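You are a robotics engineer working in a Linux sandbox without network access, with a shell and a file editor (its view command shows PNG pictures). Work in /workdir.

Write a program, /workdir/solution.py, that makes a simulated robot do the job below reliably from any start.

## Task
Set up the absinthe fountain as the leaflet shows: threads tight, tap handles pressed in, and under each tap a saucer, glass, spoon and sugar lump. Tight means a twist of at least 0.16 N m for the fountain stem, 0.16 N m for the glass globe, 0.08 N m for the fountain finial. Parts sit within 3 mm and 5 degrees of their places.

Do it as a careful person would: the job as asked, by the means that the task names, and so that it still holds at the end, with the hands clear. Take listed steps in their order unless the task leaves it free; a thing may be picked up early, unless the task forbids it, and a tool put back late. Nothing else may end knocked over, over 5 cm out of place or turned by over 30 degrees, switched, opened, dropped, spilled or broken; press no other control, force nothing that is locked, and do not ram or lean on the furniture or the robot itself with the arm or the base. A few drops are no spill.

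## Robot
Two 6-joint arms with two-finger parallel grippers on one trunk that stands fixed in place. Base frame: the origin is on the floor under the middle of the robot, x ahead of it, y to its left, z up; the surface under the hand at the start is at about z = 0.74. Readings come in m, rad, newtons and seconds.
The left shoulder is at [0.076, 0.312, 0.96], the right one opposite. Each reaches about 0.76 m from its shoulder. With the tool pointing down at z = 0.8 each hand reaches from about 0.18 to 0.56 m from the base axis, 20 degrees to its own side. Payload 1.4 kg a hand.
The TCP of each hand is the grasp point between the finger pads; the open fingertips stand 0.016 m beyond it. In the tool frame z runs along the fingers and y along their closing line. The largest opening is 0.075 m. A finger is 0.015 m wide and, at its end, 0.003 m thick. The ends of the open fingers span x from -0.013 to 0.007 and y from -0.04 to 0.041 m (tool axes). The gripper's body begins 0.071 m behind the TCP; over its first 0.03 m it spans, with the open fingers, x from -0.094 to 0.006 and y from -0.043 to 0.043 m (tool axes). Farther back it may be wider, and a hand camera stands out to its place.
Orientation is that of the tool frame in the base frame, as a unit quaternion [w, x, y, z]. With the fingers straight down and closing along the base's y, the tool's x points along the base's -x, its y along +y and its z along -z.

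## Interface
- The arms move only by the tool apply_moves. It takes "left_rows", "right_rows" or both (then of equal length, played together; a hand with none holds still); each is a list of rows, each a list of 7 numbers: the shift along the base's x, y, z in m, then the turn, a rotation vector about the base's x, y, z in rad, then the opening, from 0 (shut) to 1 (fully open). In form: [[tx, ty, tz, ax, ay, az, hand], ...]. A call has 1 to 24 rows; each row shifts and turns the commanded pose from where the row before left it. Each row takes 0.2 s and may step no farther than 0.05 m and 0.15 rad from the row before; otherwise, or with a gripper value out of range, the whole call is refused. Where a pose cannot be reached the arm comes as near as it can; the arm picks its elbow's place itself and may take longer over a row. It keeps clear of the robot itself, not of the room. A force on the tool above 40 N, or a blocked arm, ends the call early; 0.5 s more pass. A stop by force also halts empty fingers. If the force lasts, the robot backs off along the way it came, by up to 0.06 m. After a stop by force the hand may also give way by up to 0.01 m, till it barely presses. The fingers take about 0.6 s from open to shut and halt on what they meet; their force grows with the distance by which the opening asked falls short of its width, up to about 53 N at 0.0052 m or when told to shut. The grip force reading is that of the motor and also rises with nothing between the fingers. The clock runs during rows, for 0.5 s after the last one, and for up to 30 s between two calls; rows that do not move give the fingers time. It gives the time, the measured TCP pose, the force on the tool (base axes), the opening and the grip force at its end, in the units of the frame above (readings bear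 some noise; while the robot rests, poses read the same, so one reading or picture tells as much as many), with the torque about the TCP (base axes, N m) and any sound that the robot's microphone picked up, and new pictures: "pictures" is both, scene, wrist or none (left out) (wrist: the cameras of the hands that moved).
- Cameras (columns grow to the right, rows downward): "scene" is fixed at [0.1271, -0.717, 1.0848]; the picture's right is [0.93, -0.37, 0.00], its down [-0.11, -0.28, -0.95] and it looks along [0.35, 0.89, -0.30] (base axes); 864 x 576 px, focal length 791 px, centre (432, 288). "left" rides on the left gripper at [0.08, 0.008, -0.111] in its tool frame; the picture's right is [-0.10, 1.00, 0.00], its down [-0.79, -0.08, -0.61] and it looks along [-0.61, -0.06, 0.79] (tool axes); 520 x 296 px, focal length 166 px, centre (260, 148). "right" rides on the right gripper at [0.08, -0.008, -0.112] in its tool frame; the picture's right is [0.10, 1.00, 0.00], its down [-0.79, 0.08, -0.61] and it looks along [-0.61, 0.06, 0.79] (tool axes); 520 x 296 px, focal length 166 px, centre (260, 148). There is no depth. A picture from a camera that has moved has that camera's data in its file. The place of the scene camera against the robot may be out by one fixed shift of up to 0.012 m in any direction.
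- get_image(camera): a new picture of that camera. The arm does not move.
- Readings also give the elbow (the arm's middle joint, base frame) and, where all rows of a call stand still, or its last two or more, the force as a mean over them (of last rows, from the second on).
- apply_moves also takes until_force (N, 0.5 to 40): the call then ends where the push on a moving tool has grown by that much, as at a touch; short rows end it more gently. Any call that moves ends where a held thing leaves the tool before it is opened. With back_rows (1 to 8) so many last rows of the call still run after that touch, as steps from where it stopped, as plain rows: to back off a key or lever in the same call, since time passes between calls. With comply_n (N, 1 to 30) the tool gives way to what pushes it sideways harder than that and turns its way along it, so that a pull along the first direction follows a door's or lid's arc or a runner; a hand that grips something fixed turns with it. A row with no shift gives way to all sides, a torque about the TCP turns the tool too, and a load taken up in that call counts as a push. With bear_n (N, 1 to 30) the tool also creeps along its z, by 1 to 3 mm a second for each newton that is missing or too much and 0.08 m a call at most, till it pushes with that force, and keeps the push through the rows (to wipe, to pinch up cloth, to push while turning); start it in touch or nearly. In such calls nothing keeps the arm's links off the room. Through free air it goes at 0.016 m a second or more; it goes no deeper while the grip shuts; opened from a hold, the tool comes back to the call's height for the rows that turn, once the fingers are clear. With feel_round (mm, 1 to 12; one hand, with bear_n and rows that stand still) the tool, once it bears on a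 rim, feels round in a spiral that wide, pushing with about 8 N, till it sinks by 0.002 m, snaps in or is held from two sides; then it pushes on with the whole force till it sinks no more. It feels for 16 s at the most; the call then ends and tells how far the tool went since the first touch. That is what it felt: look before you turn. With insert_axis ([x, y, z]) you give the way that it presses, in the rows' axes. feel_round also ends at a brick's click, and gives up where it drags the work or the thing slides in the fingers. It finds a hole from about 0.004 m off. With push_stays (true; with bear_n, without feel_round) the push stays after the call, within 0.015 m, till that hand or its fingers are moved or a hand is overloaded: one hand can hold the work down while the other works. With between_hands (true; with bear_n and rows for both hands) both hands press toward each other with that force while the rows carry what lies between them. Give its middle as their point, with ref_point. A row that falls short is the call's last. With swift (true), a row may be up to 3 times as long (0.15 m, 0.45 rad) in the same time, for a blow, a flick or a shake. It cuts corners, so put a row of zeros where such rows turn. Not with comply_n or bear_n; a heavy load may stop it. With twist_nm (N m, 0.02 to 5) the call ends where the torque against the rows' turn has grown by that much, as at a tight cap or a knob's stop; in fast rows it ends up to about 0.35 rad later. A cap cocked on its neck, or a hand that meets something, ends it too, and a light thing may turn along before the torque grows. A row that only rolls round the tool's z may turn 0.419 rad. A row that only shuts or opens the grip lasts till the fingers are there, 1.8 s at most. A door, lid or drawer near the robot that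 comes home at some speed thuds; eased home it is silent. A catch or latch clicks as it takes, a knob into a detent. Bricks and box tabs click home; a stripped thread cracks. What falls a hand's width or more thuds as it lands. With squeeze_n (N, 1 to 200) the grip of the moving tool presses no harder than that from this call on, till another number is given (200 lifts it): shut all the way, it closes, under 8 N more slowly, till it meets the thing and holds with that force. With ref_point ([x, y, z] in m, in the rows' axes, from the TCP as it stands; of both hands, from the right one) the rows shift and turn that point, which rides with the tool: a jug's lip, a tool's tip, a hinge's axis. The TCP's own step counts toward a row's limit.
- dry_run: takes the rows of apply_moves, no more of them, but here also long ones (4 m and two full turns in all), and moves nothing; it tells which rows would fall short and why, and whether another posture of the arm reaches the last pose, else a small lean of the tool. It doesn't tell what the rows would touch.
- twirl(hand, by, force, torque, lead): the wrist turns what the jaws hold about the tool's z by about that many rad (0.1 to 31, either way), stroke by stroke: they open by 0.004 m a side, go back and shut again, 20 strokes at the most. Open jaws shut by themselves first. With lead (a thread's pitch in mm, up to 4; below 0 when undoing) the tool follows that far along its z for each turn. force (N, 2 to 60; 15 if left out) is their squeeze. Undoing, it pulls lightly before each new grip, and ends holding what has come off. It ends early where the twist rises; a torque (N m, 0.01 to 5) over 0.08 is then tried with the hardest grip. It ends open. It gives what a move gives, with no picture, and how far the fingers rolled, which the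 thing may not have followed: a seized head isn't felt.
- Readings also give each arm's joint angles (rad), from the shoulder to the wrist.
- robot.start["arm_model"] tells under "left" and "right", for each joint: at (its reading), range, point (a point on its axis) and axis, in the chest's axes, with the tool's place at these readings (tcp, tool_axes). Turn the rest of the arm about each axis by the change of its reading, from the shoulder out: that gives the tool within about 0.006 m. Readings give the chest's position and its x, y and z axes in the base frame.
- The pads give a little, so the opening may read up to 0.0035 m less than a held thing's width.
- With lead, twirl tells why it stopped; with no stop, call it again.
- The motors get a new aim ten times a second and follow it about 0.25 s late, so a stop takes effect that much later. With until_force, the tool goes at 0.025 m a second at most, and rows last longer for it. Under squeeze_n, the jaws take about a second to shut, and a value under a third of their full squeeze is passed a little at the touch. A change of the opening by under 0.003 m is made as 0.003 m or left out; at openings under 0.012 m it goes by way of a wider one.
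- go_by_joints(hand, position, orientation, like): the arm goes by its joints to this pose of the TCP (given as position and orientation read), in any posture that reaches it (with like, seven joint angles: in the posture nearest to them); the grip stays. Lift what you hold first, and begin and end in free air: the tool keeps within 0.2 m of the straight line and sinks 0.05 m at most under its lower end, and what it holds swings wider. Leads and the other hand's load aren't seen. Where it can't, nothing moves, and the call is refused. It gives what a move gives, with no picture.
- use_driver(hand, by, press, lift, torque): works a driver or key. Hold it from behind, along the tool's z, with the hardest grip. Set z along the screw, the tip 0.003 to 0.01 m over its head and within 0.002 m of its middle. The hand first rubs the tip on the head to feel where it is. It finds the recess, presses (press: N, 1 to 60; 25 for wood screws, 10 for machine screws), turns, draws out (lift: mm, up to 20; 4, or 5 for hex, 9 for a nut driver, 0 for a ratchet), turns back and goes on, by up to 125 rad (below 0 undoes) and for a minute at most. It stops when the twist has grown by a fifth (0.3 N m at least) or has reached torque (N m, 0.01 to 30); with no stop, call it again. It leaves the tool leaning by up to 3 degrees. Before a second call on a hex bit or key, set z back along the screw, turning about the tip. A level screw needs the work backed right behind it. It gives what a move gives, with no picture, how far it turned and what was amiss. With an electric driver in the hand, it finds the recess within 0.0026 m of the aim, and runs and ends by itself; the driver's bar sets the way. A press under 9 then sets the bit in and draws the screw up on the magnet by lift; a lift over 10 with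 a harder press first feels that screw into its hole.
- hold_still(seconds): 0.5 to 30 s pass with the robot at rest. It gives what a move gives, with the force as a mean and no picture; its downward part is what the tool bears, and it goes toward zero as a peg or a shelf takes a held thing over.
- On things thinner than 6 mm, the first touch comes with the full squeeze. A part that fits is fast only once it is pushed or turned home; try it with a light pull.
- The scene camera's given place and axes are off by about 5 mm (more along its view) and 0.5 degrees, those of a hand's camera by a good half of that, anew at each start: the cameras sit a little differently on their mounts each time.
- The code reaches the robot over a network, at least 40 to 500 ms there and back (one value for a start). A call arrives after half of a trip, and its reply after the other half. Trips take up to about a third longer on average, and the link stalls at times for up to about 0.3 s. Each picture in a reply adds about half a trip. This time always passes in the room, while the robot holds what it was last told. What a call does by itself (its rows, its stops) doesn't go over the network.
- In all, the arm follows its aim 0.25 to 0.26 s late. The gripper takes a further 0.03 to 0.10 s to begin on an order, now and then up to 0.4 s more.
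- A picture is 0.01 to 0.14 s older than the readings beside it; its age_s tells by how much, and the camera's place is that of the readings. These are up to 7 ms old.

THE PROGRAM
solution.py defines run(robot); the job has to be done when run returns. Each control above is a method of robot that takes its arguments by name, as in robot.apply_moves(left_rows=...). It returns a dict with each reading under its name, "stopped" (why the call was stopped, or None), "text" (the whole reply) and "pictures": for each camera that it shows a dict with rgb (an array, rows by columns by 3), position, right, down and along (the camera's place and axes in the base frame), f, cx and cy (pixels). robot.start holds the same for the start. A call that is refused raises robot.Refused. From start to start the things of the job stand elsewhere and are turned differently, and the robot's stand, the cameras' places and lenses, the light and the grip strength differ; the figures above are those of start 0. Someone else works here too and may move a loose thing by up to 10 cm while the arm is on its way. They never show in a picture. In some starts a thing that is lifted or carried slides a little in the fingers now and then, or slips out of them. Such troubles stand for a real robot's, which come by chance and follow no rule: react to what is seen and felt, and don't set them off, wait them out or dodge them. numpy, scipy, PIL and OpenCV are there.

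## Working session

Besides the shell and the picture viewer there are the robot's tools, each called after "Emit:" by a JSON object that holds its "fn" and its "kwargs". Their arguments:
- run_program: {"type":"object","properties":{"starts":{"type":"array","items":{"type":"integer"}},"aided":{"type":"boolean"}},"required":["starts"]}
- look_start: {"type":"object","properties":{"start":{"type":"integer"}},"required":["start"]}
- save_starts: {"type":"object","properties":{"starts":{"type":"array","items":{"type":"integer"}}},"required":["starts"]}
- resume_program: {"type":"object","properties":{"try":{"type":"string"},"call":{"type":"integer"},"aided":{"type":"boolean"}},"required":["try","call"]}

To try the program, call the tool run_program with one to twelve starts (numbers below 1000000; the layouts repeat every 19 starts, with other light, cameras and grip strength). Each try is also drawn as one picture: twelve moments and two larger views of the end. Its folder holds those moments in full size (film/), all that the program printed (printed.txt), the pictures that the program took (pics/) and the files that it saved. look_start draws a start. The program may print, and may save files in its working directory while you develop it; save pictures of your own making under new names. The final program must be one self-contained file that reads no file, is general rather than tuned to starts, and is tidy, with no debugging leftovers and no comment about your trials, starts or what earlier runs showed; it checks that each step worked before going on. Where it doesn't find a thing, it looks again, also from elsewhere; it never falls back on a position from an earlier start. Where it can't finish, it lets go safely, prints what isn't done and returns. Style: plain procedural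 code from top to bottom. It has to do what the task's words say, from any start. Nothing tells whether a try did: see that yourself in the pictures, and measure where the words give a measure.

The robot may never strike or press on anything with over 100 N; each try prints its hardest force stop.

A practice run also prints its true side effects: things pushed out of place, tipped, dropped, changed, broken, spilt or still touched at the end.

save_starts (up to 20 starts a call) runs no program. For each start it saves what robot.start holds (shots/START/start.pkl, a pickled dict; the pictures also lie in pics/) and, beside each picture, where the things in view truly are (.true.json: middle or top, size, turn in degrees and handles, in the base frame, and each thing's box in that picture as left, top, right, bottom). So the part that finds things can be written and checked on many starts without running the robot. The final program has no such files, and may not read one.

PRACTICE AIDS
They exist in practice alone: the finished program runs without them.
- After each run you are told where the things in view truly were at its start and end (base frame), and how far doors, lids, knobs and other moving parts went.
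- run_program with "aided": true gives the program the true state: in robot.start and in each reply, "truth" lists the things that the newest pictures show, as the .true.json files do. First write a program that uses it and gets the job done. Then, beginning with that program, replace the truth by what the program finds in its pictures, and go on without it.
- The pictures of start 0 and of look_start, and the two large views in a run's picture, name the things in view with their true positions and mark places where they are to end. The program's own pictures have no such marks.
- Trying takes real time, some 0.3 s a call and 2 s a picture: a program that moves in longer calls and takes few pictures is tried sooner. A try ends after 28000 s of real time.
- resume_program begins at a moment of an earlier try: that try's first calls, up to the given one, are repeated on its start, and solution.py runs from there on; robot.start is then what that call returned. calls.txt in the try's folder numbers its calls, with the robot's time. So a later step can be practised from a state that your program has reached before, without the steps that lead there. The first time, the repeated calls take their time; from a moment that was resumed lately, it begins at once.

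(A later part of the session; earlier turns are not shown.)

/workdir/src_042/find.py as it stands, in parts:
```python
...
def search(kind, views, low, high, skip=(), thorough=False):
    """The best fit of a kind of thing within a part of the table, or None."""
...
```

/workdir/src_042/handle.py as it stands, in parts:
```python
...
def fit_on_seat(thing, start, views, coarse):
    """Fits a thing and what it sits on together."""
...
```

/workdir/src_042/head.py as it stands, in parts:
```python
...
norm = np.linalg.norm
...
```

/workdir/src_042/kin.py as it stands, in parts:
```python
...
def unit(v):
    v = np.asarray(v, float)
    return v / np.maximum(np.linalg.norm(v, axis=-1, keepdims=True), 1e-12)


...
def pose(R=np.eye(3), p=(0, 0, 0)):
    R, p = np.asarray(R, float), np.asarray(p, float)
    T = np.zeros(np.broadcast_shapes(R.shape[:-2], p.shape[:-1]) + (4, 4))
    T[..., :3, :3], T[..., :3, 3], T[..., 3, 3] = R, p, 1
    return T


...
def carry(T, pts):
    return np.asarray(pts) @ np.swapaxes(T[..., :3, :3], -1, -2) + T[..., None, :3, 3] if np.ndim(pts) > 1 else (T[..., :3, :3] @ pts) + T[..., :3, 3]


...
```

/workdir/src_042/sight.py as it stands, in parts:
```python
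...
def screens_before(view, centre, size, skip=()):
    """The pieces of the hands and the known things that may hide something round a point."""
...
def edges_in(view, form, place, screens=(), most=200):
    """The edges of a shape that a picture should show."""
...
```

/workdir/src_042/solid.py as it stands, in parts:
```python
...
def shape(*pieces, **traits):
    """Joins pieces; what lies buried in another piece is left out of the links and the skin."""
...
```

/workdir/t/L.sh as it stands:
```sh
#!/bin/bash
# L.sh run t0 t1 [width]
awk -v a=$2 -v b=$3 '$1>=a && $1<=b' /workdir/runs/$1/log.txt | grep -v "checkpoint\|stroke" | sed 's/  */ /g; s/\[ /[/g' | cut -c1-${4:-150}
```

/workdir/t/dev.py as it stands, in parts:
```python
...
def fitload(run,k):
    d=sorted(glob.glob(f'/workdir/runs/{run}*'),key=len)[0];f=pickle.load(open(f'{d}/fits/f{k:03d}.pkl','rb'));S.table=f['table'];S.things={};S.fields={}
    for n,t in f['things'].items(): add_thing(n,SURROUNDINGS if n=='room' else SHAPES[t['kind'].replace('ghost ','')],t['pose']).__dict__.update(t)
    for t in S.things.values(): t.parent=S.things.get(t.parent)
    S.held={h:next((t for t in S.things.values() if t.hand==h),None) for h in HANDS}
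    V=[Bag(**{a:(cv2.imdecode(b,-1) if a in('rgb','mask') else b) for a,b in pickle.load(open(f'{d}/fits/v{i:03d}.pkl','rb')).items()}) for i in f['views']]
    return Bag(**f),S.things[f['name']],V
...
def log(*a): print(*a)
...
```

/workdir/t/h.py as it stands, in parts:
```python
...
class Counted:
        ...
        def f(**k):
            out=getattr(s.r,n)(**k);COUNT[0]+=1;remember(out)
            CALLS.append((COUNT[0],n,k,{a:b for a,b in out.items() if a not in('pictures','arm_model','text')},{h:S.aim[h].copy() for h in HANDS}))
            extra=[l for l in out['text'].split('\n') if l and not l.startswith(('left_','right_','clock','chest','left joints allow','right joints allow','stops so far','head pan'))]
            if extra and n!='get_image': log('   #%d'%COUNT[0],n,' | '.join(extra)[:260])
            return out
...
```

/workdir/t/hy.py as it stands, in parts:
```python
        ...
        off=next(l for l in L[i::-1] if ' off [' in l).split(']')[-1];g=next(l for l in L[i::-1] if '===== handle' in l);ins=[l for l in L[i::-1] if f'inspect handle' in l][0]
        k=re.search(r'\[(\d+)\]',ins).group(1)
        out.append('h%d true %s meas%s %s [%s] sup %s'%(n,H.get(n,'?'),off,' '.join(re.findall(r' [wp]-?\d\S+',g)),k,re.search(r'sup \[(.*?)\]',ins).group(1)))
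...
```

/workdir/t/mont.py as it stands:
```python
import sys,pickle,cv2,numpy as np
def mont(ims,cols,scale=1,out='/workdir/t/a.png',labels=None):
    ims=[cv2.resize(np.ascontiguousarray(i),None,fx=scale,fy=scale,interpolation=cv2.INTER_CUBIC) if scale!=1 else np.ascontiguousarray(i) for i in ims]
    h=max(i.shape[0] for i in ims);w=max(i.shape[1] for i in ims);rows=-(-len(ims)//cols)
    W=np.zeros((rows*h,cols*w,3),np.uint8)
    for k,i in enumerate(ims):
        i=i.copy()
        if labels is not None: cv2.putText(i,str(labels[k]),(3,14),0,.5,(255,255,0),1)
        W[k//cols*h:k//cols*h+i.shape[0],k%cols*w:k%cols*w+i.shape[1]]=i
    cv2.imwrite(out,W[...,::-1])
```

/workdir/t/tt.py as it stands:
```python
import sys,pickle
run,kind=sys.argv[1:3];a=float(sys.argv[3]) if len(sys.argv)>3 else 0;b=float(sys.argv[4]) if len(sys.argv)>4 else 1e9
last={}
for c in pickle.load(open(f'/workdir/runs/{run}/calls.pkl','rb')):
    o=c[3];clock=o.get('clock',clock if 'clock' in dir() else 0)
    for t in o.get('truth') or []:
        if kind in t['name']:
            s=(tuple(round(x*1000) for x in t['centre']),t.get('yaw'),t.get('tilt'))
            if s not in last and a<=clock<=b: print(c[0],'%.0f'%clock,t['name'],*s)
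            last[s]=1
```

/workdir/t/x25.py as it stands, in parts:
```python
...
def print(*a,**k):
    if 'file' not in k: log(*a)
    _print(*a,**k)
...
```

```bash
cd /workdir; cat t/b11.py; python3 t/b11.py 043_start51 right 738 760; python3 t/tt.py 043_start51 bar 1200 1500
```

```text
exec(open('/workdir/t/dev.py').read())
np.set_printoptions(precision=1,suppress=True,linewidth=220)
run,h,a,b=sys.argv[1],sys.argv[2],int(sys.argv[3]),int(sys.argv[4]);C=pickle.load(open(f'runs/{run}/calls.pkl','rb'))
c0=pickle.load(open(f'runs/{run}/cp_stock.pkl','rb'));S.offset,S.flex,S.mount=c0['offset'],c0['flex'],c0['mount'];S.held={h:None for h in HANDS}
last=None
for c in C:
    o=c[3]
    if c[1]=='apply_moves' and a<=c[0]<=b and h+'_rows' in c[2]:
        T=c[4][h];qa0=ik(h,T)[0]
        for r in c[2][h+'_rows']: T=pose(rot(r[3:6])@T[:3,:3],T[:3,3]+r[:3])
        S.now=o;S.aim=dict(c[4]);S.aim[h]=T;q=read_joints(h);qa=ik(h,T)[0];P=tool(h)[:3,3]
        print(c[0],'%.0f'%o['clock'],len(c[2][h+'_rows']),'gap %.0f'%(gap(h)*1000),'dcmd',(qa-qa0)*1000,'lag',(q-qa)*1000,'dtcp',(P-last)*1000 if last is not None else '',np.array(o[h+'_force']));last=P
print(q)
738 1326 2 gap 23 dcmd [ 0.5  4.9  1.4 -4.6  0.1  0. ] lag [-0.8  7.7 -1.3  2.8  3.7  4.7] dtcp  [0.8 1.2 0.6]
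739 1327 2 gap 23 dcmd [-0.   6.1  0.7 -4.6 -0.  -0. ] lag [-1.4  1.6 -0.2  3.2  3.4  4.8] dtcp [ 0.3 -0.1 -0.1] [-0.4  0.2  0.4]
740 1328 2 gap 23 dcmd [ 0.6  7.8  1.9 -4.7  0.1  0.1] lag [ 0.5 -3.  -3.5  8.1  5.   7.7] dtcp [-1.   1.  -0.9] [-0.5 -1.4 -0.3]
741 1329 2 gap 23 dcmd [-1.4  7.9  2.9 -4.8  0.1 -0. ] lag [-2.  -5.7 -4.5  0.8  4.8  6.8] dtcp [ 2.1 -0.3 -1.7] [-2.1 -4.9  1.2]
742 1331 4 gap 23 dcmd [ -0.6 -12.2  16.2 -17.4  -1.   -0.9] lag [-0.2  4.4 -2.1  1.1 -2.7  1.6] dtcp [-1.3 -0.1 -4.3] [1.3 1.9 0.5]
743 1336 24 gap 23 dcmd [ 0.9  7.9  9.4  1.7 -3.8  1. ] lag [-2.3  0.6 -3.5  7.8 -4.  14.6] dtcp [-0.1 -0.7 -6.2] [-0.5 -2.1 -1.9]
744 1338 2 gap 23 dcmd [  0.4   9.3  -4.1 -30.3  -0.1 -20.3] lag [-0.3 -4.1  0.4 21.  -1.7 12.8] dtcp [-0.6  0.9 -0.1] [-1.4 -2.7  0.1]
745 1339 2 gap 23 dcmd [ -1.2   6.5  -4.1 -18.1   0.1  -0. ] lag [ 1.2 -8.7  5.9 24.8  0.9 -0. ] dtcp [ 0.2 -0.1  0.4] [-1.9 -1.5  0. ]
746 1340 2 gap 23 dcmd [-1.3  6.5 -8.6  0.1 -0.1 15.6] lag [  2.6  -9.4  11.6  13.2  12.3 -16.8] dtcp [ 0.6 -0.5  0.1] [-1.7 -3.4  1.2]
747 1341 2 gap 23 dcmd [ -2.2  -2.9   3.    0.3 -20.   17.8] lag [  3.7  -5.2   4.5  24.5  31.8 -19.5] dtcp [ 0.5 -0.2 -0.6] [-4.1 -5.2  0. ]
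748 1342 2 gap 23 dcmd [ -1.1  -2.7   0.7   0.2 -21.7   0.1] lag [  2.2  -2.2  -0.1  29.4  42.5 -15.5] dtcp [1.1 1.2 0.1] [-0.4 -1.7  0.7]
749 1344 2 gap 23 dcmd [  0.9  -3.    2.5   0.  -12.1  -0. ] lag [-0.5  1.9 -3.6 31.4 48.1 -8.6] dtcp [ 0.8  0.7 -0.8] [-0.7 -1.9  0.4]
750 1345 2 gap 23 dcmd [ 3.2 -2.   0.3  0.4  0.   0.1] lag [-2.3  3.5 -6.1 36.  48.1 -6.7] dtcp [-0.6  0.4  0.3] [-0.8 -3.9 -0.2]
751 1346 3 gap 36 dcmd [0. 0. 0. 0. 0. 0.] lag [ -2.6   3.6  -5.8   8.1  26.1 -10.7] dtcp [0.4 5.9 2.3] [-0.9 -2.4 -0.1]
752 1348 6 gap 36 dcmd [ 50.7 -44.2 -15.1 131.5  55.6  69.7] lag [ -4.6  17.5 -12.2  32.4  10.4   6.6] dtcp [-25.4   2.    6.3] [ 1.2  3.  -1. ]
753 1349 1 gap 36 dcmd [0. 0. 0. 0. 0. 0.] lag [ -4.4  16.3 -11.9  32.5  10.2   6.6] dtcp [-0.1 -0.   0.5] [ 1.   0.8 -1.2]
[ 1.3  0.6  1.5 -0.2  2.8  0.4]
701 1281 tap bar (388, 259, 975) -89.0 1
741 1329 tap bar (388, 259, 975) -90.0 1
742 1331 tap bar (388, 259, 975) -90.0 0
743 1336 tap bar (388, 259, 975) -91.0 0
749 1344 tap bar (387, 260, 975) -88.0 1
750 1345 tap bar (387, 260, 975) -88.0 0
752 1348 tap bar (387, 260, 975) -101.0 0
753 1349 tap bar (387, 259, 975) -101.0 0
```

```bash
cd /workdir; for s in 42 68 53 54; do echo == $s; grep -n "===== handle\|dab\|press\|squared\|heard\|TROUBLE\| off \|at 0.0" runs/043_start$s/log.txt | sed 's/  */ /g; s/\[ /[/g' | awk '/===== handle/{p=1} /===== guard|===== fin/{p=0} p' | cut -d: -f2- | awk '$1<1640' | cut -c1-130 | head -34; done
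```

```text
== 42
 1352 ===== handle 1 right c4.4 at [0. -2. 21.] w22/44 p74/1 to [456.1 79. 974.6] final
 1409 dab [0. 0. 0.] [0.2 0.1 -0. ] h 10.1 mouth 9.7 F[0.3 0.1 0.5] M[-0.04, 0.02, -0.02] gap 23.2 grip 27
 1416 dab [-1.1 0.3 0. ] [-1. 1.1 0. ] h 1.3 mouth 9.7 F[0.7 0.5 -0.7] M[-0.02, 0.0, -0.02] gap 23.2 grip 26
 1416 #837 apply_moves heard: snap
 1422 press 16.1 [0.9 -0.9 -0.3] F[-0.6 -0.9 0.8] M[-0.03, -0.02, -0.07] gap 23.2 grip 26
 1422 squared [0. -0. 0.4] [-0.7 0.2 -0.3] F[-0.6 -0.9 0.8] M[-0.03, -0.02, -0.07] gap 23.2 grip 26
 1427 off [2.2 0.6 1.6] 3.9 deg
 1449 off [0.9 -0.3 0.8] 3.1 deg
 1449 TROUBLE the handle 1 sits off its place
 1449 ===== handle 1 right c3.0 at [0. 2. 27.1] w22/44 p-7/-7 to [457.4 75.2 975.2] final
 1476 #877 apply_moves heard: pop
 1500 dab [0. 0. 0.] [0.4 0.1 -0. ] h 10.9 mouth 9.7 F[-0.3 -0.1 0.7] M[-0.04, 0.05, 0.01] gap 23.4 grip 32
 1508 dab [-1. -0.5 0. ] [-0.6 -0.6 0. ] h 10.9 mouth 9.7 F[-0.3 0.4 2.2] M[0.01, 0.02, -0.04] gap 23.4 grip 32
 1519 dab [-0.6 1.5 0. ] [-0.7 1.8 0. ] h 10.8 mouth 9.7 F[-0.8 0.5 1.5] M[0.01, 0.01, -0.04] gap 23.4 grip 32
 1526 dab [1.6 0.9 -0. ] [2. 1.5 -0. ] h 11.8 mouth 9.7 F[-0.1 0.1 0.2] M[-0.01, 0.02, -0.01] gap 23.4 grip 32
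 1530 dab [2. -0.5 -0. ] [1.8 -0.4 -0. ] h 15.4 mouth 9.7 F[1.3 -0.3 -0.4] M[0.01, 0.0, -0.03] gap 23.4 grip 32
 1536 dab [-1.3 -0.2 0. ] [-1.4 -0.3 0. ] h 20.0 mouth 9.7 F[0.3 -0.8 0.2] M[-0.03, -0.03, -0.05] gap 23.4 grip 31
 1555 dab [0.4 -1.8 -0. ] [0.6 -1.7 -0. ] h 10.5 mouth 9.7 F[-0.4 -0.3 1.1] M[-0.04, 0.04, -0.02] gap 23.4 grip 31
 1559 TROUBLE the handle 1 did not go in
 1584 dab [0. 0. 0.] [0.1 -0.2 -0. ] h 8.8 mouth 9.7 F[-0.1 -0.4 1.8] M[0.07, 0.03, 0.0] gap 23.3 grip 32
 1593 dab [0.2 1.5 0. ] [0. 1.6 0. ] h 13.8 mouth 9.7 F[0.7 0.2 -0.4] M[0.0, -0.01, 0.01] gap 23.3 grip 31
 1605 dab [1.2 -1.4 -0. ] [1.4 -0.8 -0. ] h 6.0 mouth 9.7 F[0.8 0.2 1.9] M[0.0, 0.0, -0.02] gap 23.3 grip 32
 1606 at 0.0 push 0.0 [0.1 1.1 -1.9] F[-0.1 -0.6 0.5] M[-0.04, -0.01, 0.01] gap 23.3 grip 32
 1606 #996 apply_moves heard: snap
 1612 press 16.1 [0.1 0.3 -0.1] F[-1. -1.3 1.6] M[-0.04, 0.07, 0.1] gap 23.3 grip 32
 1614 squared [0. -0. 3.6] [0.1 -0.7 0.1] F[1.8 2.8 1.3] M[-0.11, 0.1, -0.2] gap 23.3 grip 31
 1619 off [1.5 2.8 0.2] 2.7 deg
 1635 off [6.7 2.8 -2.7] 8.9 deg
 1635 TROUBLE the plinth is not where it was put
== 68
 1454 ===== handle 1 right c4.0 at [0. 2. 23.] w22/44 p83/-8 to [487.2 159.4 977.3] final
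 1508 dab [0. 0. 0.] [-0.4 -0.5 0. ] h 6.4 mouth 9.7 F[0.5 1.8 0.8] M[-0.03, 0.0, 0.0] gap 23.1 grip 29
 1509 at 0.0 push 0.0 [-0.8 -0.1 -0.9] F[0.9 -1.4 0.2] M[0.03, -0.03, -0.01] gap 23.1 grip 29
 1509 #801 apply_moves heard: snap
 1515 press 16.1 [-0.7 0.2 -2.5] F[-0.9 -2.7 1.6] M[-0.02, 0.03, -0.05] gap 23.1 grip 30
 1520 squared [0. 0. 0.6] [-0.4 -1.1 -2.4] F[-2.4 -2.9 2. ] M[-0.16, 0.05, 0.12] gap 23.1 grip 29
 1526 off [-0.2 1. -1.3] 3.7 deg
 1551 off [-0.1 0.3 1.6] 0.5 deg
 1551 TROUBLE the plinth is not where it was put
== 53
 1187 ===== handle 1 left c1.9 at [0. 2. 20.5] w22/44 p83/84 to [443.9 -52.6 748.3] stop
 1227 ===== handle 1 right c4.2 at [0. 2. 22.1] w22/36 p73/2 to [422.4 235.6 979.3] final
 1298 dab [0. 0. 0.] [-0.2 0. 0. ] h 6.9 mouth 9.7 F[-2.2 -7.6 0.7] M[0.02, -0.03, 0.02] gap 23.0 grip 26
 1300 at 0.0 push 0.0 [0.2 0.3 6.9] F[0.6 1.8 2. ] M[0.02, 0.0, 0.01] gap 23.0 grip 26
 1303 at 0.0 push 1.6 [-0.3 -0.4 -0.7] F[-0.2 -0.3 0.2] M[0.02, -0.03, -0.03] gap 23.0 grip 25
 1303 #740 apply_moves heard: snap
 1308 press 16.1 [0.3 -1.7 -0.1] F[0.5 4.1 0.1] M[-0.05, 0.0, -0.04] gap 23.0 grip 26
 1310 squared [0. -0. 1.] [0.2 -0.4 -0.9] F[0.4 0. 0.4] M[0.04, 0.0, -0.05] gap 23.0 grip 25
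 1316 off [0.4 -0.3 0.1] 1.4 deg
 1316 ===== handle 2 right c2.1 at [0. 2. 22.7] w22/44 p87/86 to [273. 97.4 750.2] stop
 1367 ===== handle 2 left c6.1 at [0. 2. 21.] w22/32 p75/-0 to [430. 407.3 978.6] final
 1440 dab [0. 0. 0.] [0.5 0.6 -0. ] h 4.5 mouth 9.7 F[-0.2 0.5 0.9] M[0.07, -0.04, -0.01] gap 23.0 grip 27
 1442 at 0.0 push 0.0 [0.1 0.2 -0.9] F[-1. -0.1 1.1] M[-0.02, 0.01, 0.02] gap 23.0 grip 28
 1442 #822 apply_moves heard: snap
 1447 press 16.1 [-0.6 1.5 0.1] F[2.2 0.8 0.4] M[0.0, 0.01, 0.12] gap 23.0 grip 28
 1448 squared [0. -0. 0.6] [0.9 0.2 0.4] F[-0.4 1.8 0.9] M[0.01, 0.1, -0.07] gap 23.0 grip 28
 1454 off [2.1 0.2 -0.1] 4.1 deg
 1477 off [1. -0.1 -0.2] 4.0 deg
 1477 TROUBLE the handle 2 sits off its place
 1477 ===== handle 2 left c4.2 at [0. 2. 27.1] w22/36 p1/1 to [429.3 407.9 978.7] final
 1505 #860 apply_moves heard: pop
 1536 dab [0. 0. 0.] [-0.3 0.1 0. ] h 7.4 mouth 9.7 F[-0.3 0.5 1.2] M[0.02, 0.01, -0.06] gap 23.4 grip 27
 1544 dab [1.1 -0.1 -0. ] [1.1 0. -0. ] h 7.6 mouth 9.7 F[0.1 1. 1.5] M[0.03, 0.0, -0.08] gap 23.4 grip 27
 1552 dab [-1.1 -1.1 0. ] [-0.8 -1. 0. ] h 8.7 mouth 9.7 F[0.8 -0.3 -0.5] M[0.01, 0.04, 0.01] gap 23.4 grip 27
 1561 dab [-0.1 1.5 0. ] [0.2 1.1 -0. ] h 4.2 mouth 9.7 F[-0.1 -0.2 0.4] M[-0.02, 0.0, -0.01] gap 23.4 grip 27
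 1563 at 0.0 push 0.0 [-0.7 -0.2 1.3] F[-0.3 0. 0. ] M[0.01, 0.02, 0.03] gap 23.4 grip 27
 1563 #905 apply_moves heard: snap
 1568 press 16.1 [-0.5 0.9 -0.1] F[1. -0.2 -1.1] M[0.01, 0.08, 0.12] gap 23.4 grip 26
 1572 squared [-0. 0. -4.5] [0.2 -0.6 -0.1] F[-1.1 -0.3 2.1] M[-0.08, 0.2, 0.04] gap 23.4 grip 27
 1578 off [2.2 -0.1 0.9] 4.1 deg
 1595 off [0.7 -0.5 1.4] 2.3 deg
== 54
 1329 ===== handle 1 right c4.0 at [0. -2. 21.2] w22/44 p87/-12 to [485. 168. 979.3] final
 1404 dab [0. 0. 0.] [0. 0.1 -0. ] h 6.9 mouth 9.7 F[1.3 2.7 -0.6] M[-0.06, 0.02, -0.02] gap 23.2 grip 27
 1405 at 0.0 push 0.0 [-0.2 0.1 6.2] F[0.7 -0.4 0.7] M[-0.05, 0.0, -0.01] gap 23.2 grip 26
 1408 at 0.0 push 1.6 [-0.7 0.3 -3.6] F[-0.8 -3.7 0.9] M[0.04, -0.01, 0.05] gap 23.2 grip 26
 1408 #767 apply_moves heard: snap
 1414 press 16.1 [0.8 -1.1 -1.7] F[1.4 1. 1.1] M[-0.14, 0.08, -0.01] gap 23.2 grip 26
 1414 squared [0. -0. 0.3] [0.1 -0.9 -1.7] F[1.4 1. 1.1] M[-0.14, 0.08, -0.01] gap 23.2 grip 26
 1420 off [-0. -0.2 -0.1] 1.5 deg
 1420 ===== handle 2 right c2.1 at [0. -2. 20.4] w22/36 p89/88 to [319.9 104.8 749.6] stop
 1472 ===== handle 2 left c5.7 at [0. 2. 23.6] w22/36 p75/0 to [491.4 339.9 977.7] final
 1545 dab [0. 0. 0.] [0.1 -0.7 -0. ] h 4.5 mouth 9.7 F[0.2 -0.2 0.1] M[0.0, 0.02, 0.01] gap 23.2 grip 26
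 1546 at 0.0 push 0.0 [-0.7 0. -0.1] F[-0.8 -0.5 0.4] M[-0.02, 0.04, 0.0] gap 23.2 grip 26
 1546 #849 apply_moves heard: snap
 1552 press 16.1 [-0.9 0.1 0.7] F[-0.5 1. 0.9] M[-0.09, 0.07, -0.01] gap 23.2 grip 25
 1556 squared [-0. 0. -0.3] [-0.3 -0.7 0.6] F[-1.9 -0.1 1.3] M[-0.09, 0.06, -0.14] gap 23.2 grip 26
 1561 off [1.4 -0.4 -0.2] 2.3 deg
 1580 off [1.7 -0.3 -0.2] 2.2 deg
```

```bash
cd /workdir; t/L.sh 043_start38 1395 1525 170 | grep -A40 "===== guard"; python3 t/tt.py 043_start38 guard 1400 1530 | tail -22
```

```text
 1406 ===== guard left c2.8 at [0. 0. 108.9] w13/25 p32/33 to [492.5 248.1 1016.6] final
 1424 [125] place guard d[-0.3 -0.1 -0. ] r[-0. 0. -0.] sup [39] [69]
 1427 [126] place guard d[1. -1.4 -0.2] r[-0.2 -0. -0. ] sup [39 45] [70 141]
 1432 [127] place guard d[0.6 -0.5 -0.3] r[-0. -0. 0.] sup [40 45 46] [70 143 150]
 1434 shut, expected 13.2 F[-0.1 0.3 0.6] M[0.06, 0.01, -0.03] gap 13.0 grip 26
 1437 [128] hold guard d[-0.1 0.1 0.1] r[0. -0. -0.] sup [47] [129]
 1455 [129] hold guard d[0.4 0.3 -0.1] r[-0. -0.3 0. ] sup [47 29] [131 137]
 1455 [130] align guard d[0.4 0.2 -1.6] r[-0. 0.8 0.1] sup [47 34] [132 133]
 1455 [132] align globe d[-4.2 -0.9 -0.6] r[0. -0. 0.] sup [0 35] [0 93]
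 1465 [134] align guard d[0.1 -0. -0.1] r[0. 0.2 -0. ] sup [47 33] [133 134]
 1465 [136] align globe d[-0.6 -0.6 0.5] r[0. 0. 0.] sup [85 47] [25 70]
 1477 dab [0. 0. 0.] [-0.3 -0.3 0. ] h 105.9 mouth 109.5 F[0.8 0.1 1.6] M[-0.03, 0.05, -0.02] gap 12.9 grip 31
 1479 at 91.5 push 0.0 [-0.2 -0.4 92.8] F[2.3 0.1 3.1] M[-0.01, 0.02, -0.01] gap 12.9 grip 32
 1481 at 66.5 push 0.0 [-2.1 0.3 66.5] F[0.3 0.2 -0.8] M[0.01, 0.0, 0.01] gap 12.9 grip 31
 1483 at 41.5 push 0.0 [-1.7 -0.2 42. ] F[0.5 0.4 0.3] M[0.02, 0.04, 0.0] gap 12.9 grip 32
 1485 at 16.5 push 0.0 [-1.2 -0.5 15.3] F[1.1 0.6 1. ] M[0.01, 0.03, 0.0] gap 12.9 grip 31
 1486 at 0.0 push 0.0 [-3.1 -0.4 -1.2] F[0.1 0. 0.7] M[0.0, 0.02, 0.01] gap 12.9 grip 32
 1490 [138] align guard d[-0.8 -0.3 0.3] r[-0.1 -0. 0.2] sup [43 38] [131 84]
 1490 [140] align globe d[-0.6 0.7 1.6] r[0. 0. 0.] sup [52 34] [106 78]
 1499 hover [-0.6 0.4 1.7] F[-1.1 0.3 -1.5] M[-0.01, -0.01, 0.02] gap 12.9 grip 31
 1504 [142] inspect guard d[-0.2 0.4 -1. ] r[0.6 0.2 0. ] sup [41 35] [80 97]
 1504 [144] inspect globe d[-0.1 0.2 -0.3] r[0. -0. -0.] sup [43 32] [103 95]
 1504 off [-0.1 0.3 -0.7] 0.7 deg
 1524 [146] inspect guard d[-1. 0.6 -0.4] r[0.3 0.1 0. ] sup [42 33 41 41 46] [84 101 178 185 96]
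 1524 [148] inspect globe d[2.1 -0.3 -1. ] r[-0. 0.1 -0. ] sup [44 27 38 22 37] [100 101 166 216 87]
 1524 off [-3.2 0.8 0.6] 0.4 deg
 1524 TRUE guard par [-4. 1.] nom [-4. 1.] z 313 yaw -13 tilt 0
 1524 TROUBLE the guard sits off its place
 1524 TROUBLE no grip is within reach
 1524 TROUBLE no grip is within reach
 1524 TROUBLE no grip is within reach
 1524 ===== guard left c6.7 at [0. 0. 108.9] w13/21 p32/32 to [488.7 246.8 1012.1] final
898 1468 ice guard (480, 240, 1189) -101.0 0
899 1469 ice guard (479, 240, 1189) -101.0 0
900 1470 ice guard (480, 239, 1190) -101.0 0
901 1471 ice guard (480, 238, 1191) -101.0 0
903 1473 ice guard (478, 239, 1190) -101.0 0
904 1474 ice guard (479, 239, 1190) -101.0 0
905 1476 ice guard (478, 239, 1188) -101.0 0
906 1477 ice guard (479, 239, 1184) -101.0 0
907 1479 ice guard (477, 239, 1171) -101.0 0
908 1481 ice guard (476, 239, 1144) -101.0 0
909 1483 ice guard (476, 239, 1120) -101.0 0
910 1485 ice guard (477, 239, 1093) -101.0 0
911 1486 ice guard (476, 239, 1077) -101.0 0
913 1489 ice guard (477, 239, 1081) -101.0 1
914 1490 ice guard (478, 239, 1078) -101.0 0
917 1492 ice guard (479, 239, 1081) -101.0 1
918 1493 ice guard (479, 239, 1080) -101.0 1
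919 1494 ice guard (477, 239, 1079) -101.0 0
921 1496 ice guard (477, 240, 1078) -101.0 0
922 1497 ice guard (476, 240, 1080) -101.0 0
924 1499 ice guard (477, 240, 1080) -101.0 0
925 1500 ice guard (477, 240, 1069) -101.0 0
```

```bash
cd /workdir; grep -h "TRUE guard\|===== guard.*final" runs/04[0-3]_*/log.txt | sed 's/  */ /g; s/\[ /[/g' | cut -c1-75 | awk '/=====/{printf "\n%s %s %s %s %s %s %s %s", $4,$5,$7,$8,$9,$10,$11,$12} /TRUE/{printf " -> %s %s",$5,$6}' | tail -42; echo; for s in 42 53; do python3 t/tt.py 043_start$s bar 1380 1600 | awk '{printf "%s:%s ",$2,$(NF-1)}'; echo; done
```

```text
left c2.6 [0. 0. 110.] w13/21 p36/36 to -> [0. 1.]
left c2.2 [0. 0. 109.8] w13/25 p34/34 to -> [-2. -1.]
left c4.2 [0. 0. 107.7] w13/21 p17/17 to -> [-3. 1.]
left c7.3 [0. 0. 109.7] w13/21 p36/37 to
left c2.6 [0. 0. 109.4] w13/25 p33/34 to -> [-2. -1.]
left c2.5 [0. 0. 109.9] w13/25 p34/34 to -> [3. 0.]
left c5.7 [0. 0. 109.] w13/21 p31/31 to
left c2.4 [0. 0. 109.9] w13/25 p34/34 to -> [-1. 0.]
left c2.5 [0. 0. 108.4] w13/25 p32/32 to -> [-2. 0.]
left c2.6 [0. 0. 109.] w13/25 p38/38 to
left c2.4 [0. 0. 109.9] w13/25 p31/31 to -> [-2. 2.]
left c4.9 [0. 0. 109.3] w13/21 p30/30 to -> [-2. 2.]
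left c6.2 [0. 0. 109.3] w13/21 p30/30 to
left c4.0 [0. 0. 109.7] w13/25 p22/22 to -> [0. 0.]
left c2.9 [0. 0. 109.8] w13/25 p25/26 to -> [2. -2.]
left c7.4 [0. 0. 108.5] w13/25 p35/36 to
left c3.8 [0. 0. 109.8] w13/25 p26/26 to -> [-2. 0.]
left c2.4 [0. 0. 109.5] w13/25 p35/35 to -> [0. 0.]
left c2.7 [0. 0. 109.4] w13/25 p30/30 to -> [-2. 0.]
left c4.9 [0. 0. 108.1] w13/25 p16/16 to -> [4. 0.]
left c5.0 [0. 0. 108.9] w13/21 p30/30 to -> [-3. 1.]
left c4.9 [0. 0. 109.3] w13/25 p35/36 to -> [-3. 1.]
left c2.8 [0. 0. 108.9] w13/25 p32/33 to -> [-4. 1.]
left c6.7 [0. 0. 108.9] w13/21 p32/32 to -> [-4. 1.]
left c2.7 [0. 0. 109.2] w13/25 p31/31 to -> [3. -2.]
left c6.8 [0. 0. 109.7] w13/21 p27/27 to -> [3. -2.]
left c5.8 [0. 0. 108.8] w13/25 p30/30 to -> [-4. 0.]
left c6.5 [0. 0. 110.] w13/21 p30/30 to -> [-4. 0.]
left c2.2 [0. 0. 109.9] w13/25 p36/36 to -> [-2. -1.]
left c2.3 [0. 0. 110.] w13/25 p33/33 to -> [-1. 1.]
left c2.5 [0. 0. 109.5] w13/25 p35/35 to -> [-3. 0.]
left c4.2 [0. 0. 109.2] w13/25 p21/21 to
left c3.2 [0. 0. 109.8] w13/21 p30/30 to -> [2. 0.]
left c3.5 [0. 0. 109.] w13/25 p26/27 to -> [-2. -1.]
left c2.4 [0. 0. 109.3] w13/25 p33/33 to -> [0. 0.]
1409:-91.0 1415:-92.0 1422:-93.0 1423:-93.0 1425:-95.0 1468:-95.0 1469:-95.0 1472:-95.0 1478:-94.0 1480:-94.0 
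1440:-93.0 1442:-93.0 1447:-93.0 1451:-89.0 1503:-89.0 1504:-88.0 1507:-90.0 1536:-90.0 1538:-89.0 1551:-89.0 1568:-89.0 1569:-90.0 1570:-91.0 1572:-94.0 1574:-94.0 1576:-88.0 
```

```bash
cd /workdir; cat > t/v1.py <<'E'
exec(open('/workdir/t/dev.py').read())
ims=[]
for a in sys.argv[1:]:
    run,k=a.split(':');f,th,V=fitload(run,int(k))
    for v in V[-2:]:
        im=v.rgb.copy();pl=f.place if not f.hand else v.tools[f.hand]@f.place
        e=edges_in(v,th.shape,pl,screens_before(v,carry(pl,th.shape.centre),th.shape.size,[th.name]))
        im=cv2.resize(im,None,fx=1.3,fy=1.3)
        for (x,y) in e.pixels: cv2.circle(im,(int(x*1.3+.6),int(y*1.3+.6)),0,(0,255,0),-1)
        ims.append(im[::-1,::-1].copy());print(v.hand,(v.pose[:3,3]-pl[:3,3])*1000)
mont(ims,2,1,'t/a.png')
E
python3 t/v1.py 043_start38:140 043_start39:$(grep "align globe" runs/043_start39/log.txt | awk '$1>1500' | sed -n 3p | sed 's/.*\[\([0-9]*\)\] align.*/\1/')
```

```text
left [-141.31    36.066  132.69 ]
right [ -88.002 -262.163  195.072]
left [-138.091   54.444  132.337]
right [   2.324 -238.146  182.353]
```

View /workdir/t/a.png

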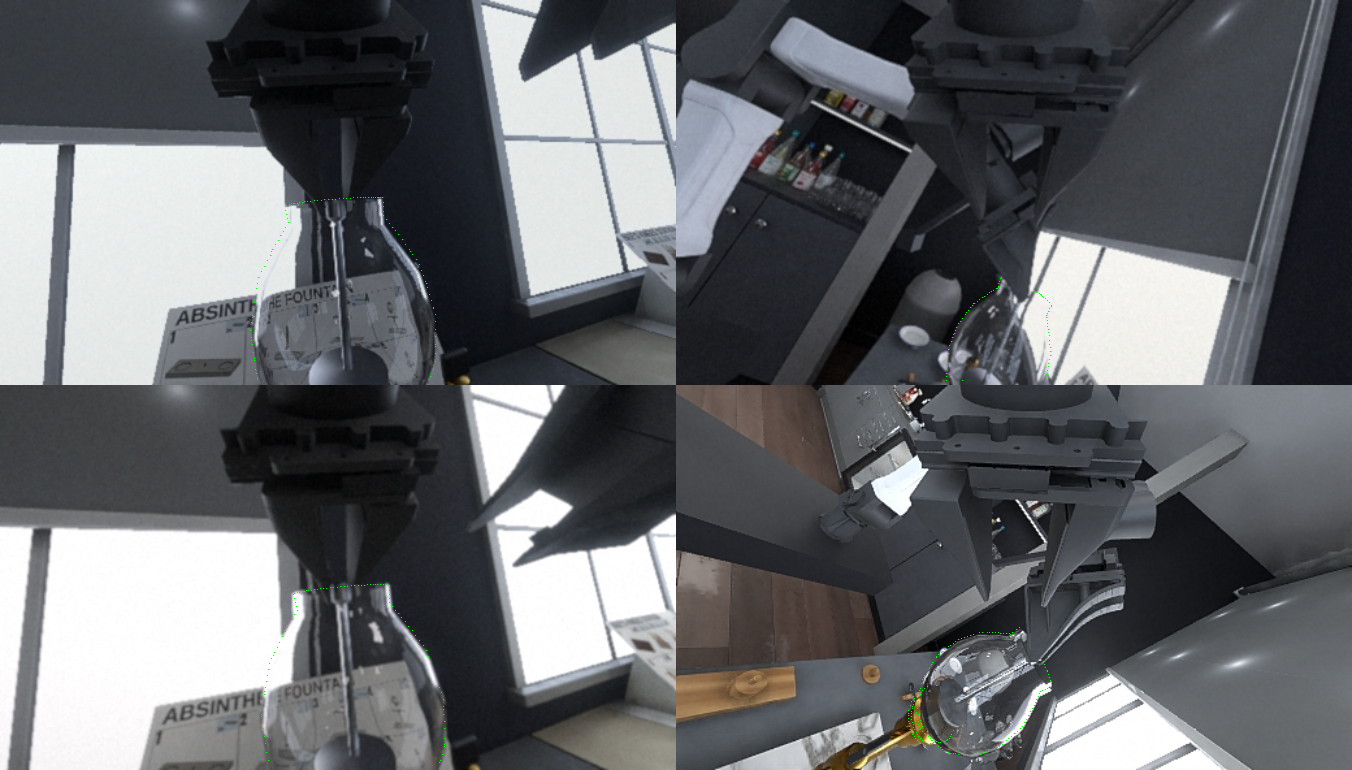

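```bash
cd /workdir; cat > t/v2.py <<'E'
exec(open('/workdir/t/dev.py').read())
import re
np.set_printoptions(precision=1,suppress=True)
for d in sorted(glob.glob('runs/04[23]_*')):
    L=open(d+'/log.txt').read().split('\n')
    for i,l in enumerate(L):
        if 'TRUE guard' in l:
            true=re.search(r'par (\[.*?\])',l).group(1);ks=[int(re.search(r'\[(\d+)\]',x).group(1)) for x in L[max(i-5,0):i] if 'inspect guard' in x]
            if not ks: continue
            f,th,V=fitload(d[5:],ks[-1]);log=lambda *a:None;out=[]
            if len(V)<4: continue
            r=fit_on_seat(th,f.start,V,False);out.append('all %s'%(r.off[:2]*1000))
            for v in V[2:]:
                r=fit_on_seat(th,f.start,[V[0],v],False);e=v.pose[:3,3]-th.pose[:3,3]
                out.append('%s(az%.0f el%.0f d%.0f)'%(r.off[:2]*1000,np.degrees(np.arctan2(e[1],e[0])),np.degrees(np.arcsin(unit(e)[2])),norm(e)*1000))
            print(d[5:],true,' '.join(out).replace('[ ','[').replace('  ',' '))
E
python3 t/v2.py
```

```text
042_start34 [-2.  2.] all [-1.2 1.8] [-0.2 1.2](az149 el37 d264) [-0.2 2.2](az-149 el41 d275) [-1.8 1. ](az76 el24 d203)
042_start35 [0. 0.] all [0.2 0.1] [1.4 0.2](az169 el38 d269) [0.4 -2.5](az102 el39 d221) [3. 1.1](az-166 el30 d241)
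042_start36 [ 2. -2.] all [3.5 -1.2] [3.6 -1.7](az170 el37 d225) [2.3 -2.1](az98 el38 d218) [2.9 -1. ](az-148 el34 d279)
042_start36 [-2.  0.] all [-0.9 0.5] [1.4 -0.2](az170 el39 d205) [-0.8 -2.9](az107 el50 d193) [1.4 1.5](az-159 el31 d259)
042_start37 [0. 0.] all [-0.1 -0.5] [1. -0.6](az170 el35 d248) [-0.3 -1.8](az90 el47 d226) [1.9 -0.5](az-177 el35 d284)
042_start48 [-2.  0.] all [-1.2 -0.4] [-0.3 -0.6](az156 el37 d172) [-0.  0.5](az-152 el42 d258) [-1.6 -1.5](az82 el30 d214)
043_start28 [4. 0.] all [3.4 0.1] [4.8 0.1](az173 el35 d244) [3.2 -2.2](az96 el52 d272) [3.9 1. ](az-135 el37 d266)
043_start28 [-3.  1.] all [-2.7 0.1] [1.3 0.5](az-179 el34 d262) [-2.9 -0.9](az88 el55 d241) [-3.3 1.7](az-82 el34 d205)
043_start38 [-4.  1.] all [-3.2 0.8] [-2. -0.1](az147 el35 d205) [-1.9 1.3](az-151 el36 d263) [-3.3 0.6](az84 el35 d184)
043_start39 [ 3. -2.] all [3.2 -1.6] [3.1 0.1](az117 el35 d247) [6.6 -0.7](az-163 el44 d193) [1.4 -1.2](az160 el-5 d150)
043_start39 [-4.  0.] all [-3.7 0.6] [-2.5 0.7](az169 el37 d249) [-4. -1.4](az98 el44 d264) [-2.5 1.2](az-158 el34 d275)
043_start40 [-2. -1.] all [-1.8 0.3] [-3.2 -0.5](az171 el33 d185) [-1.5 -0.1](az109 el54 d275) [-1.7 0.7](az-139 el35 d186)
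043_start52 [-1.  1.] all [-0.3 0.1] [1.5 0.4](az-169 el37 d184) [-0.4 -0.9](az94 el52 d273) [-1.1 0.6](az109 el25 d159)
043_start53 [-3.  0.] all [-2.6 -0.4] [-1.3 -0.4](az-169 el34 d174) [-2.3 -1.7](az131 el59 d205) [-3.1 0. ](az101 el9 d161)
043_start54 [2. 0.] all [1.1 -0.3] [2.2 -1.2](az143 el38 d245) [0.4 -2.2](az69 el42 d212) [1.2 -0.4](az-133 el22 d274)
043_start55 [-2. -1.] all [-1.4 -0.8] [-0.1 -0.9](az167 el34 d261) [-1.4 -1.9](az110 el55 d260) [-1.4 0.5](az-118 el19 d264)
043_start69 [0. 0.] all [0.2 -0.4] [2.1 -0.5](az-179 el36 d256) [0.2 -1.2](az102 el51 d250) [-1.9 -0.8](az-131 el13 d214)
```

```bash
cd /workdir; python3 t/b11.py 043_start42 right 836 841; python3 t/b11.py 043_start53 left 821 828;python3 t/b11.py 043_start53 left 905 913; python3 t/b11.py 043_start68 right 800 810;  python3 t/tt.py 043_start68 bar 1500 1530 | awk '{printf "%s:%s ",$1,$(NF-1)}'
```

```text
836 1416 2 gap 23 dcmd [ 1.   5.2  5.3 -4.7  0.2  0. ] lag [ -0.5   2.2 -10.7   4.8   6.   -0.4] dtcp  [ 0.7  0.5 -0.7]
837 1422 24 gap 23 dcmd [ -2.6   7.6   9.3 -13.5  -0.1   0.1] lag [ -3.   -1.8  -2.2   0.2 -11.2  -2.4] dtcp [ 0.8 -1.  -5.6] [-0.6 -0.9  0.8]
838 1423 3 gap 43 dcmd [0. 0. 0. 0. 0. 0.] lag [-0.3 -0.8 -2.3 -2.9  1.  -4.4] dtcp [-0.9 -1.1  0.1] [ 0.1 -0.4 -0.3]
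839 1425 6 gap 43 dcmd [ 65.5 -47.1  72.  -10.4  63.5   8.7] lag [-2.7 10.3 -2.8 -4.3  1.4 -6.2] dtcp [-30.8   0.1  -5.4] [ 1.6  1.  -0.4]
840 1426 1 gap 43 dcmd [0. 0. 0. 0. 0. 0.] lag [-2.9 10.4 -2.9 -4.3  1.3 -6.1] dtcp [ 0.1 -0.   0. ] [0.7 1.4 0.1]
[ 1.2  0.5  1.9 -0.8  2.8  0.1]
821 1442 4 gap 23 dcmd [ -2.   14.3  -0.6 -29.2   0.   -0.1] lag [ 0.7 -0.9 -2.1 -1.1  2.4 -8.7] dtcp  [-1.  -0.1  1.1]
822 1447 24 gap 23 dcmd [-0.6 19.7 10.4 -4.9 -0.5 -0. ] lag [ -2.6  -3.9  -1.5 -27.3   5.8  -1.6] dtcp [-0.8  1.4 -3. ] [2.2 0.8 0.4]
823 1448 2 gap 23 dcmd [ 8.1 -7.2  6.2  0.3 14.2  0. ] lag [ -1.1  -3.   -4.7 -24.4   5.5  -1.6] dtcp [ 0.3 -1.7  0.3] [-0.4  1.8  0.9]
824 1450 3 gap 31 dcmd [0. 0. 0. 0. 0. 0.] lag [ -2.5  -1.4  -4.9 -19.5  -2.8  -3.5] dtcp [-0.3 -1.  -1.6] [ 0.2  1.1 -0.4]
825 1451 6 gap 31 dcmd [ -87.9 -111.7   88.7   20.4  -88.3    6. ] lag [ 3.1  1.8  0.7 -8.3  4.6 -5.6] dtcp [-31.4  -0.1  -7.6] [ 1.5  0.3 -0.2]
826 1452 1 gap 31 dcmd [0. 0. 0. 0. 0. 0.] lag [ 3.1  1.8  0.7 -8.3  4.6 -5.6] dtcp [0. 0. 0.] [0.9 0.3 0. ]
[-0.6 -0.3  2.9 -1.   0.9  0. ]
905 1568 24 gap 23 dcmd [-0.7 15.7 13.4 -3.4 -0.6  0. ] lag [  0.1  -1.1  -1.7 -16.7   3.4  -4.2] dtcp  [ 1.  -0.2 -1.1]
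906 1569 2 gap 23 dcmd [-10.   15.7 -13.8   0.2 -40.   -0. ] lag [ 3.4 -8.2  1.2 -8.3 18.4 -4.1] dtcp [ 1.3 -0.4 -0.5] [ 0.4 -1.2  0.4]
907 1570 2 gap 23 dcmd [ -9.9  16.4 -14.6  -0.3 -40.2   0.1] lag [-1.4 -6.6 -3.5 -2.4 14.  -6.3] dtcp [2.5 0.2 0.2] [-0.5  0.2  1.1]
908 1571 2 gap 23 dcmd [ -7.2  18.3 -16.5  -0.1 -40.3   0. ] lag [  3.9 -12.9   0.9   0.7  27.9  -8.2] dtcp [ 2.2 -1.9 -0. ] [-0.4 -0.4  1. ]
909 1572 2 gap 23 dcmd [ -6.   10.9 -10.3   0.  -22.1   0. ] lag [ 0.9 -6.  -0.8 -7.5 18.  -8.2] dtcp [ 2.1 -0.3  0.3] [-1.1 -0.3  2.1]
910 1574 3 gap 35 dcmd [0. 0. 0. 0. 0. 0.] lag [-0.9 -5.9 -0.8 -7.4  8.9 -4.2] dtcp [-0.3 -1.2 -0. ] [-0.3 -0.4 -0.8]
911 1576 8 gap 35 dcmd [-164.1 -227.2  139.8  104.4 -173.3   -4.3] lag [  3.3   7.9   0.  -13.    3.5  -9. ] dtcp [-55.2   0.3  -5.2] [0.6 0.3 0.1]
912 1577 1 gap 35 dcmd [0. 0. 0. 0. 0. 0.] lag [  3.5   7.8   0.1 -13.    3.4  -9. ] dtcp [ 0.  -0.1 -0. ] [ 1.9  0.3 -0.9]
[-0.7 -0.4  2.9 -0.9  0.8  0. ]
800 1509 4 gap 23 dcmd [  1.5  18.    9.9 -25.1   0.3  -0.3] lag [-1.8 -8.8  0.4 13.8  2.8  5.5] dtcp  [ 0.9 -1.4  0.2]
801 1515 24 gap 23 dcmd [ 1.  10.9  7.2  2.7  6.2 -0.9] lag [-1.5 -6.2 -5.1 -8.  -3.6 -3.6] dtcp [-0.5  0.4 -5.6] [-0.9 -2.7  1.6]
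802 1516 2 gap 23 dcmd [-3.8  3.1 -5.  -0.1 -0.1 15.1] lag [  0.2  -7.4  -4.1  -5.9  -1.4 -15.7] dtcp [ 1.1 -0.6 -0.1] [-1.4 -0.1  0.8]
803 1517 2 gap 23 dcmd [-1.8  2.3 -3.9  0.  -0.  13. ] lag [  1.2  -9.9  -1.3  -3.    1.6 -19.8] dtcp [ 0.4 -0.4 -0. ] [-1.3 -2.2  1.4]
804 1519 2 gap 23 dcmd [-0.6  4.3 -7.1 -0.2  0.  -0. ] lag [  0.3 -14.4   3.7   3.2   1.6 -19.8] dtcp [ 0.8 -0.4  0.1] [-2.3 -2.6  1.8]
805 1520 2 gap 23 dcmd [ 0.7  4.  -6.9  0.3 -0.   0. ] lag [  0.1 -18.2   9.3   4.    2.  -19.9] dtcp [-0.2  0.3  0.2] [-2.4 -2.9  2. ]
806 1521 3 gap 43 dcmd [0. 0. 0. 0. 0. 0.] lag [  0.5  -4.5  -0.4  -3.1   3.5 -14.8] dtcp [ 0.5  1.5 -3.9] [-0.7 -0.9  0.2]
807 1523 6 gap 43 dcmd [  55.1  -19.9   75.9 -100.    62.6  -54.5] lag [-2.7  3.7 -7.9  3.1 -3.5  6.8] dtcp [-29.1   2.9  -8.1] [ 0.5  2.7 -0.5]
808 1524 1 gap 43 dcmd [0. 0. 0. 0. 0. 0.] lag [-2.8  4.  -7.9  3.2 -3.6  6.9] dtcp [ 0.1 -0.  -0.2] [ 0.5  0.9 -0.2]
[ 1.1  1.   1.4 -1.2  2.8 -0.3]
807:-106.0 810:-105.0 
```

```bash
cd /workdir; t/L.sh 043_start40 3120 3189 250 | grep -A22 "===== sugar"; python3 t/b11.py 043_start40 right 1755 1778 | cut -c1-170; t/L.sh 043_start52 2650 2695 200
```

```text
 3142 ===== sugar 1 left c3.1 at [0. 0. 11.7] w16/28 p66/65 to [367.6 211.3 887.2] final
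 3166 [327] place sugar 1 d[0.9 -3.5 -0. ] r[0. 0. -1.3] sup [54] [33]
 3169 #1774 apply_moves left hand out of reach, approached as far as the arm can: row 3 (row 3: the arm would meet the robot's body; short by 0.009 m and 0.0 rad)
 3174 TROUBLE the sugar 1 could not be reached
 3183 #1779 apply_moves stopped in row 17 (left hand): the arm was blocked; the commanded pose is now the measured one
 3187 TROUBLE the left arm was held up: stopped in row 17 (left hand): the arm was blocked; the commanded pose is now the measured one
 3187 #1780 apply_moves left hand out of reach, approached as far as the arm can: row 1 (row 1: joint 3, 4 at its end (1 is at the shoulder); short by 0.008 m and 0.017 rad)
 3188 TROUBLE the left arm was held up: fell short
 3188 #1781 apply_moves left hand out of reach, approached as far as the arm can: row 1 (row 1: joint 3, 4 at its end (1 is at the shoulder); short by 0.007 m and 0.017 rad)
 3189 TROUBLE the left arm was held up: fell short
 3189 #1782 apply_moves left hand out of reach, approached as far as the arm can: row 1 (row 1: joint 3, 4 at its end (1 is at the shoulder); short by 0.008 m and 0.017 rad)
1765 3148 15 gap 43 dcmd [-673.3 -367.3  132.   520.8   67.3   19.8] lag [ 4.6  7.2 -1.1  1.9 10.7  0.2] dtcp  [ 0.5  0.6 -0.3]
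1766 3151 15 gap 43 dcmd [-1181.2  -228.7   159.7   515.7   -83.1   171.9] lag [ 2.4  4.1 -5.8  2.3  4.3 -2.5] dtcp [-182.5 -361.8   -9.1] [ 1.3 -0.7  1.8]
[-0.7 -0.1  1.7  1.3  1.6 -0.1]
 2662 ===== lid left c0.4 at [0. 0. 46.8] w22/44 p29/29 to [372.3 202.8 1123.4] final
 2679 [210] place lid d[-2.5 -2.8 -0.2] r[0. -0. -0.] sup [48] [175]
 2682 [211] place lid d[-0.2 -1.4 -0.6] r[-0.2 -0. -0.1] sup [49 41] [171 213]
 2682 settle blocked [0.5 -2. 22.2] [-1.9 -3. 22.3] F[-0.1 0.8 0.5] M[0.02, -0.01, 0.01] gap 44.0 grip 0
 2688 settle blocked [-4.4 2.9 8. ] [-7. 2.6 10.4] F[1. -0.3 0.6] M[0.02, 0.02, -0.03] gap 44.2 grip 0
 2693 TROUBLE the lid could not be reached
```

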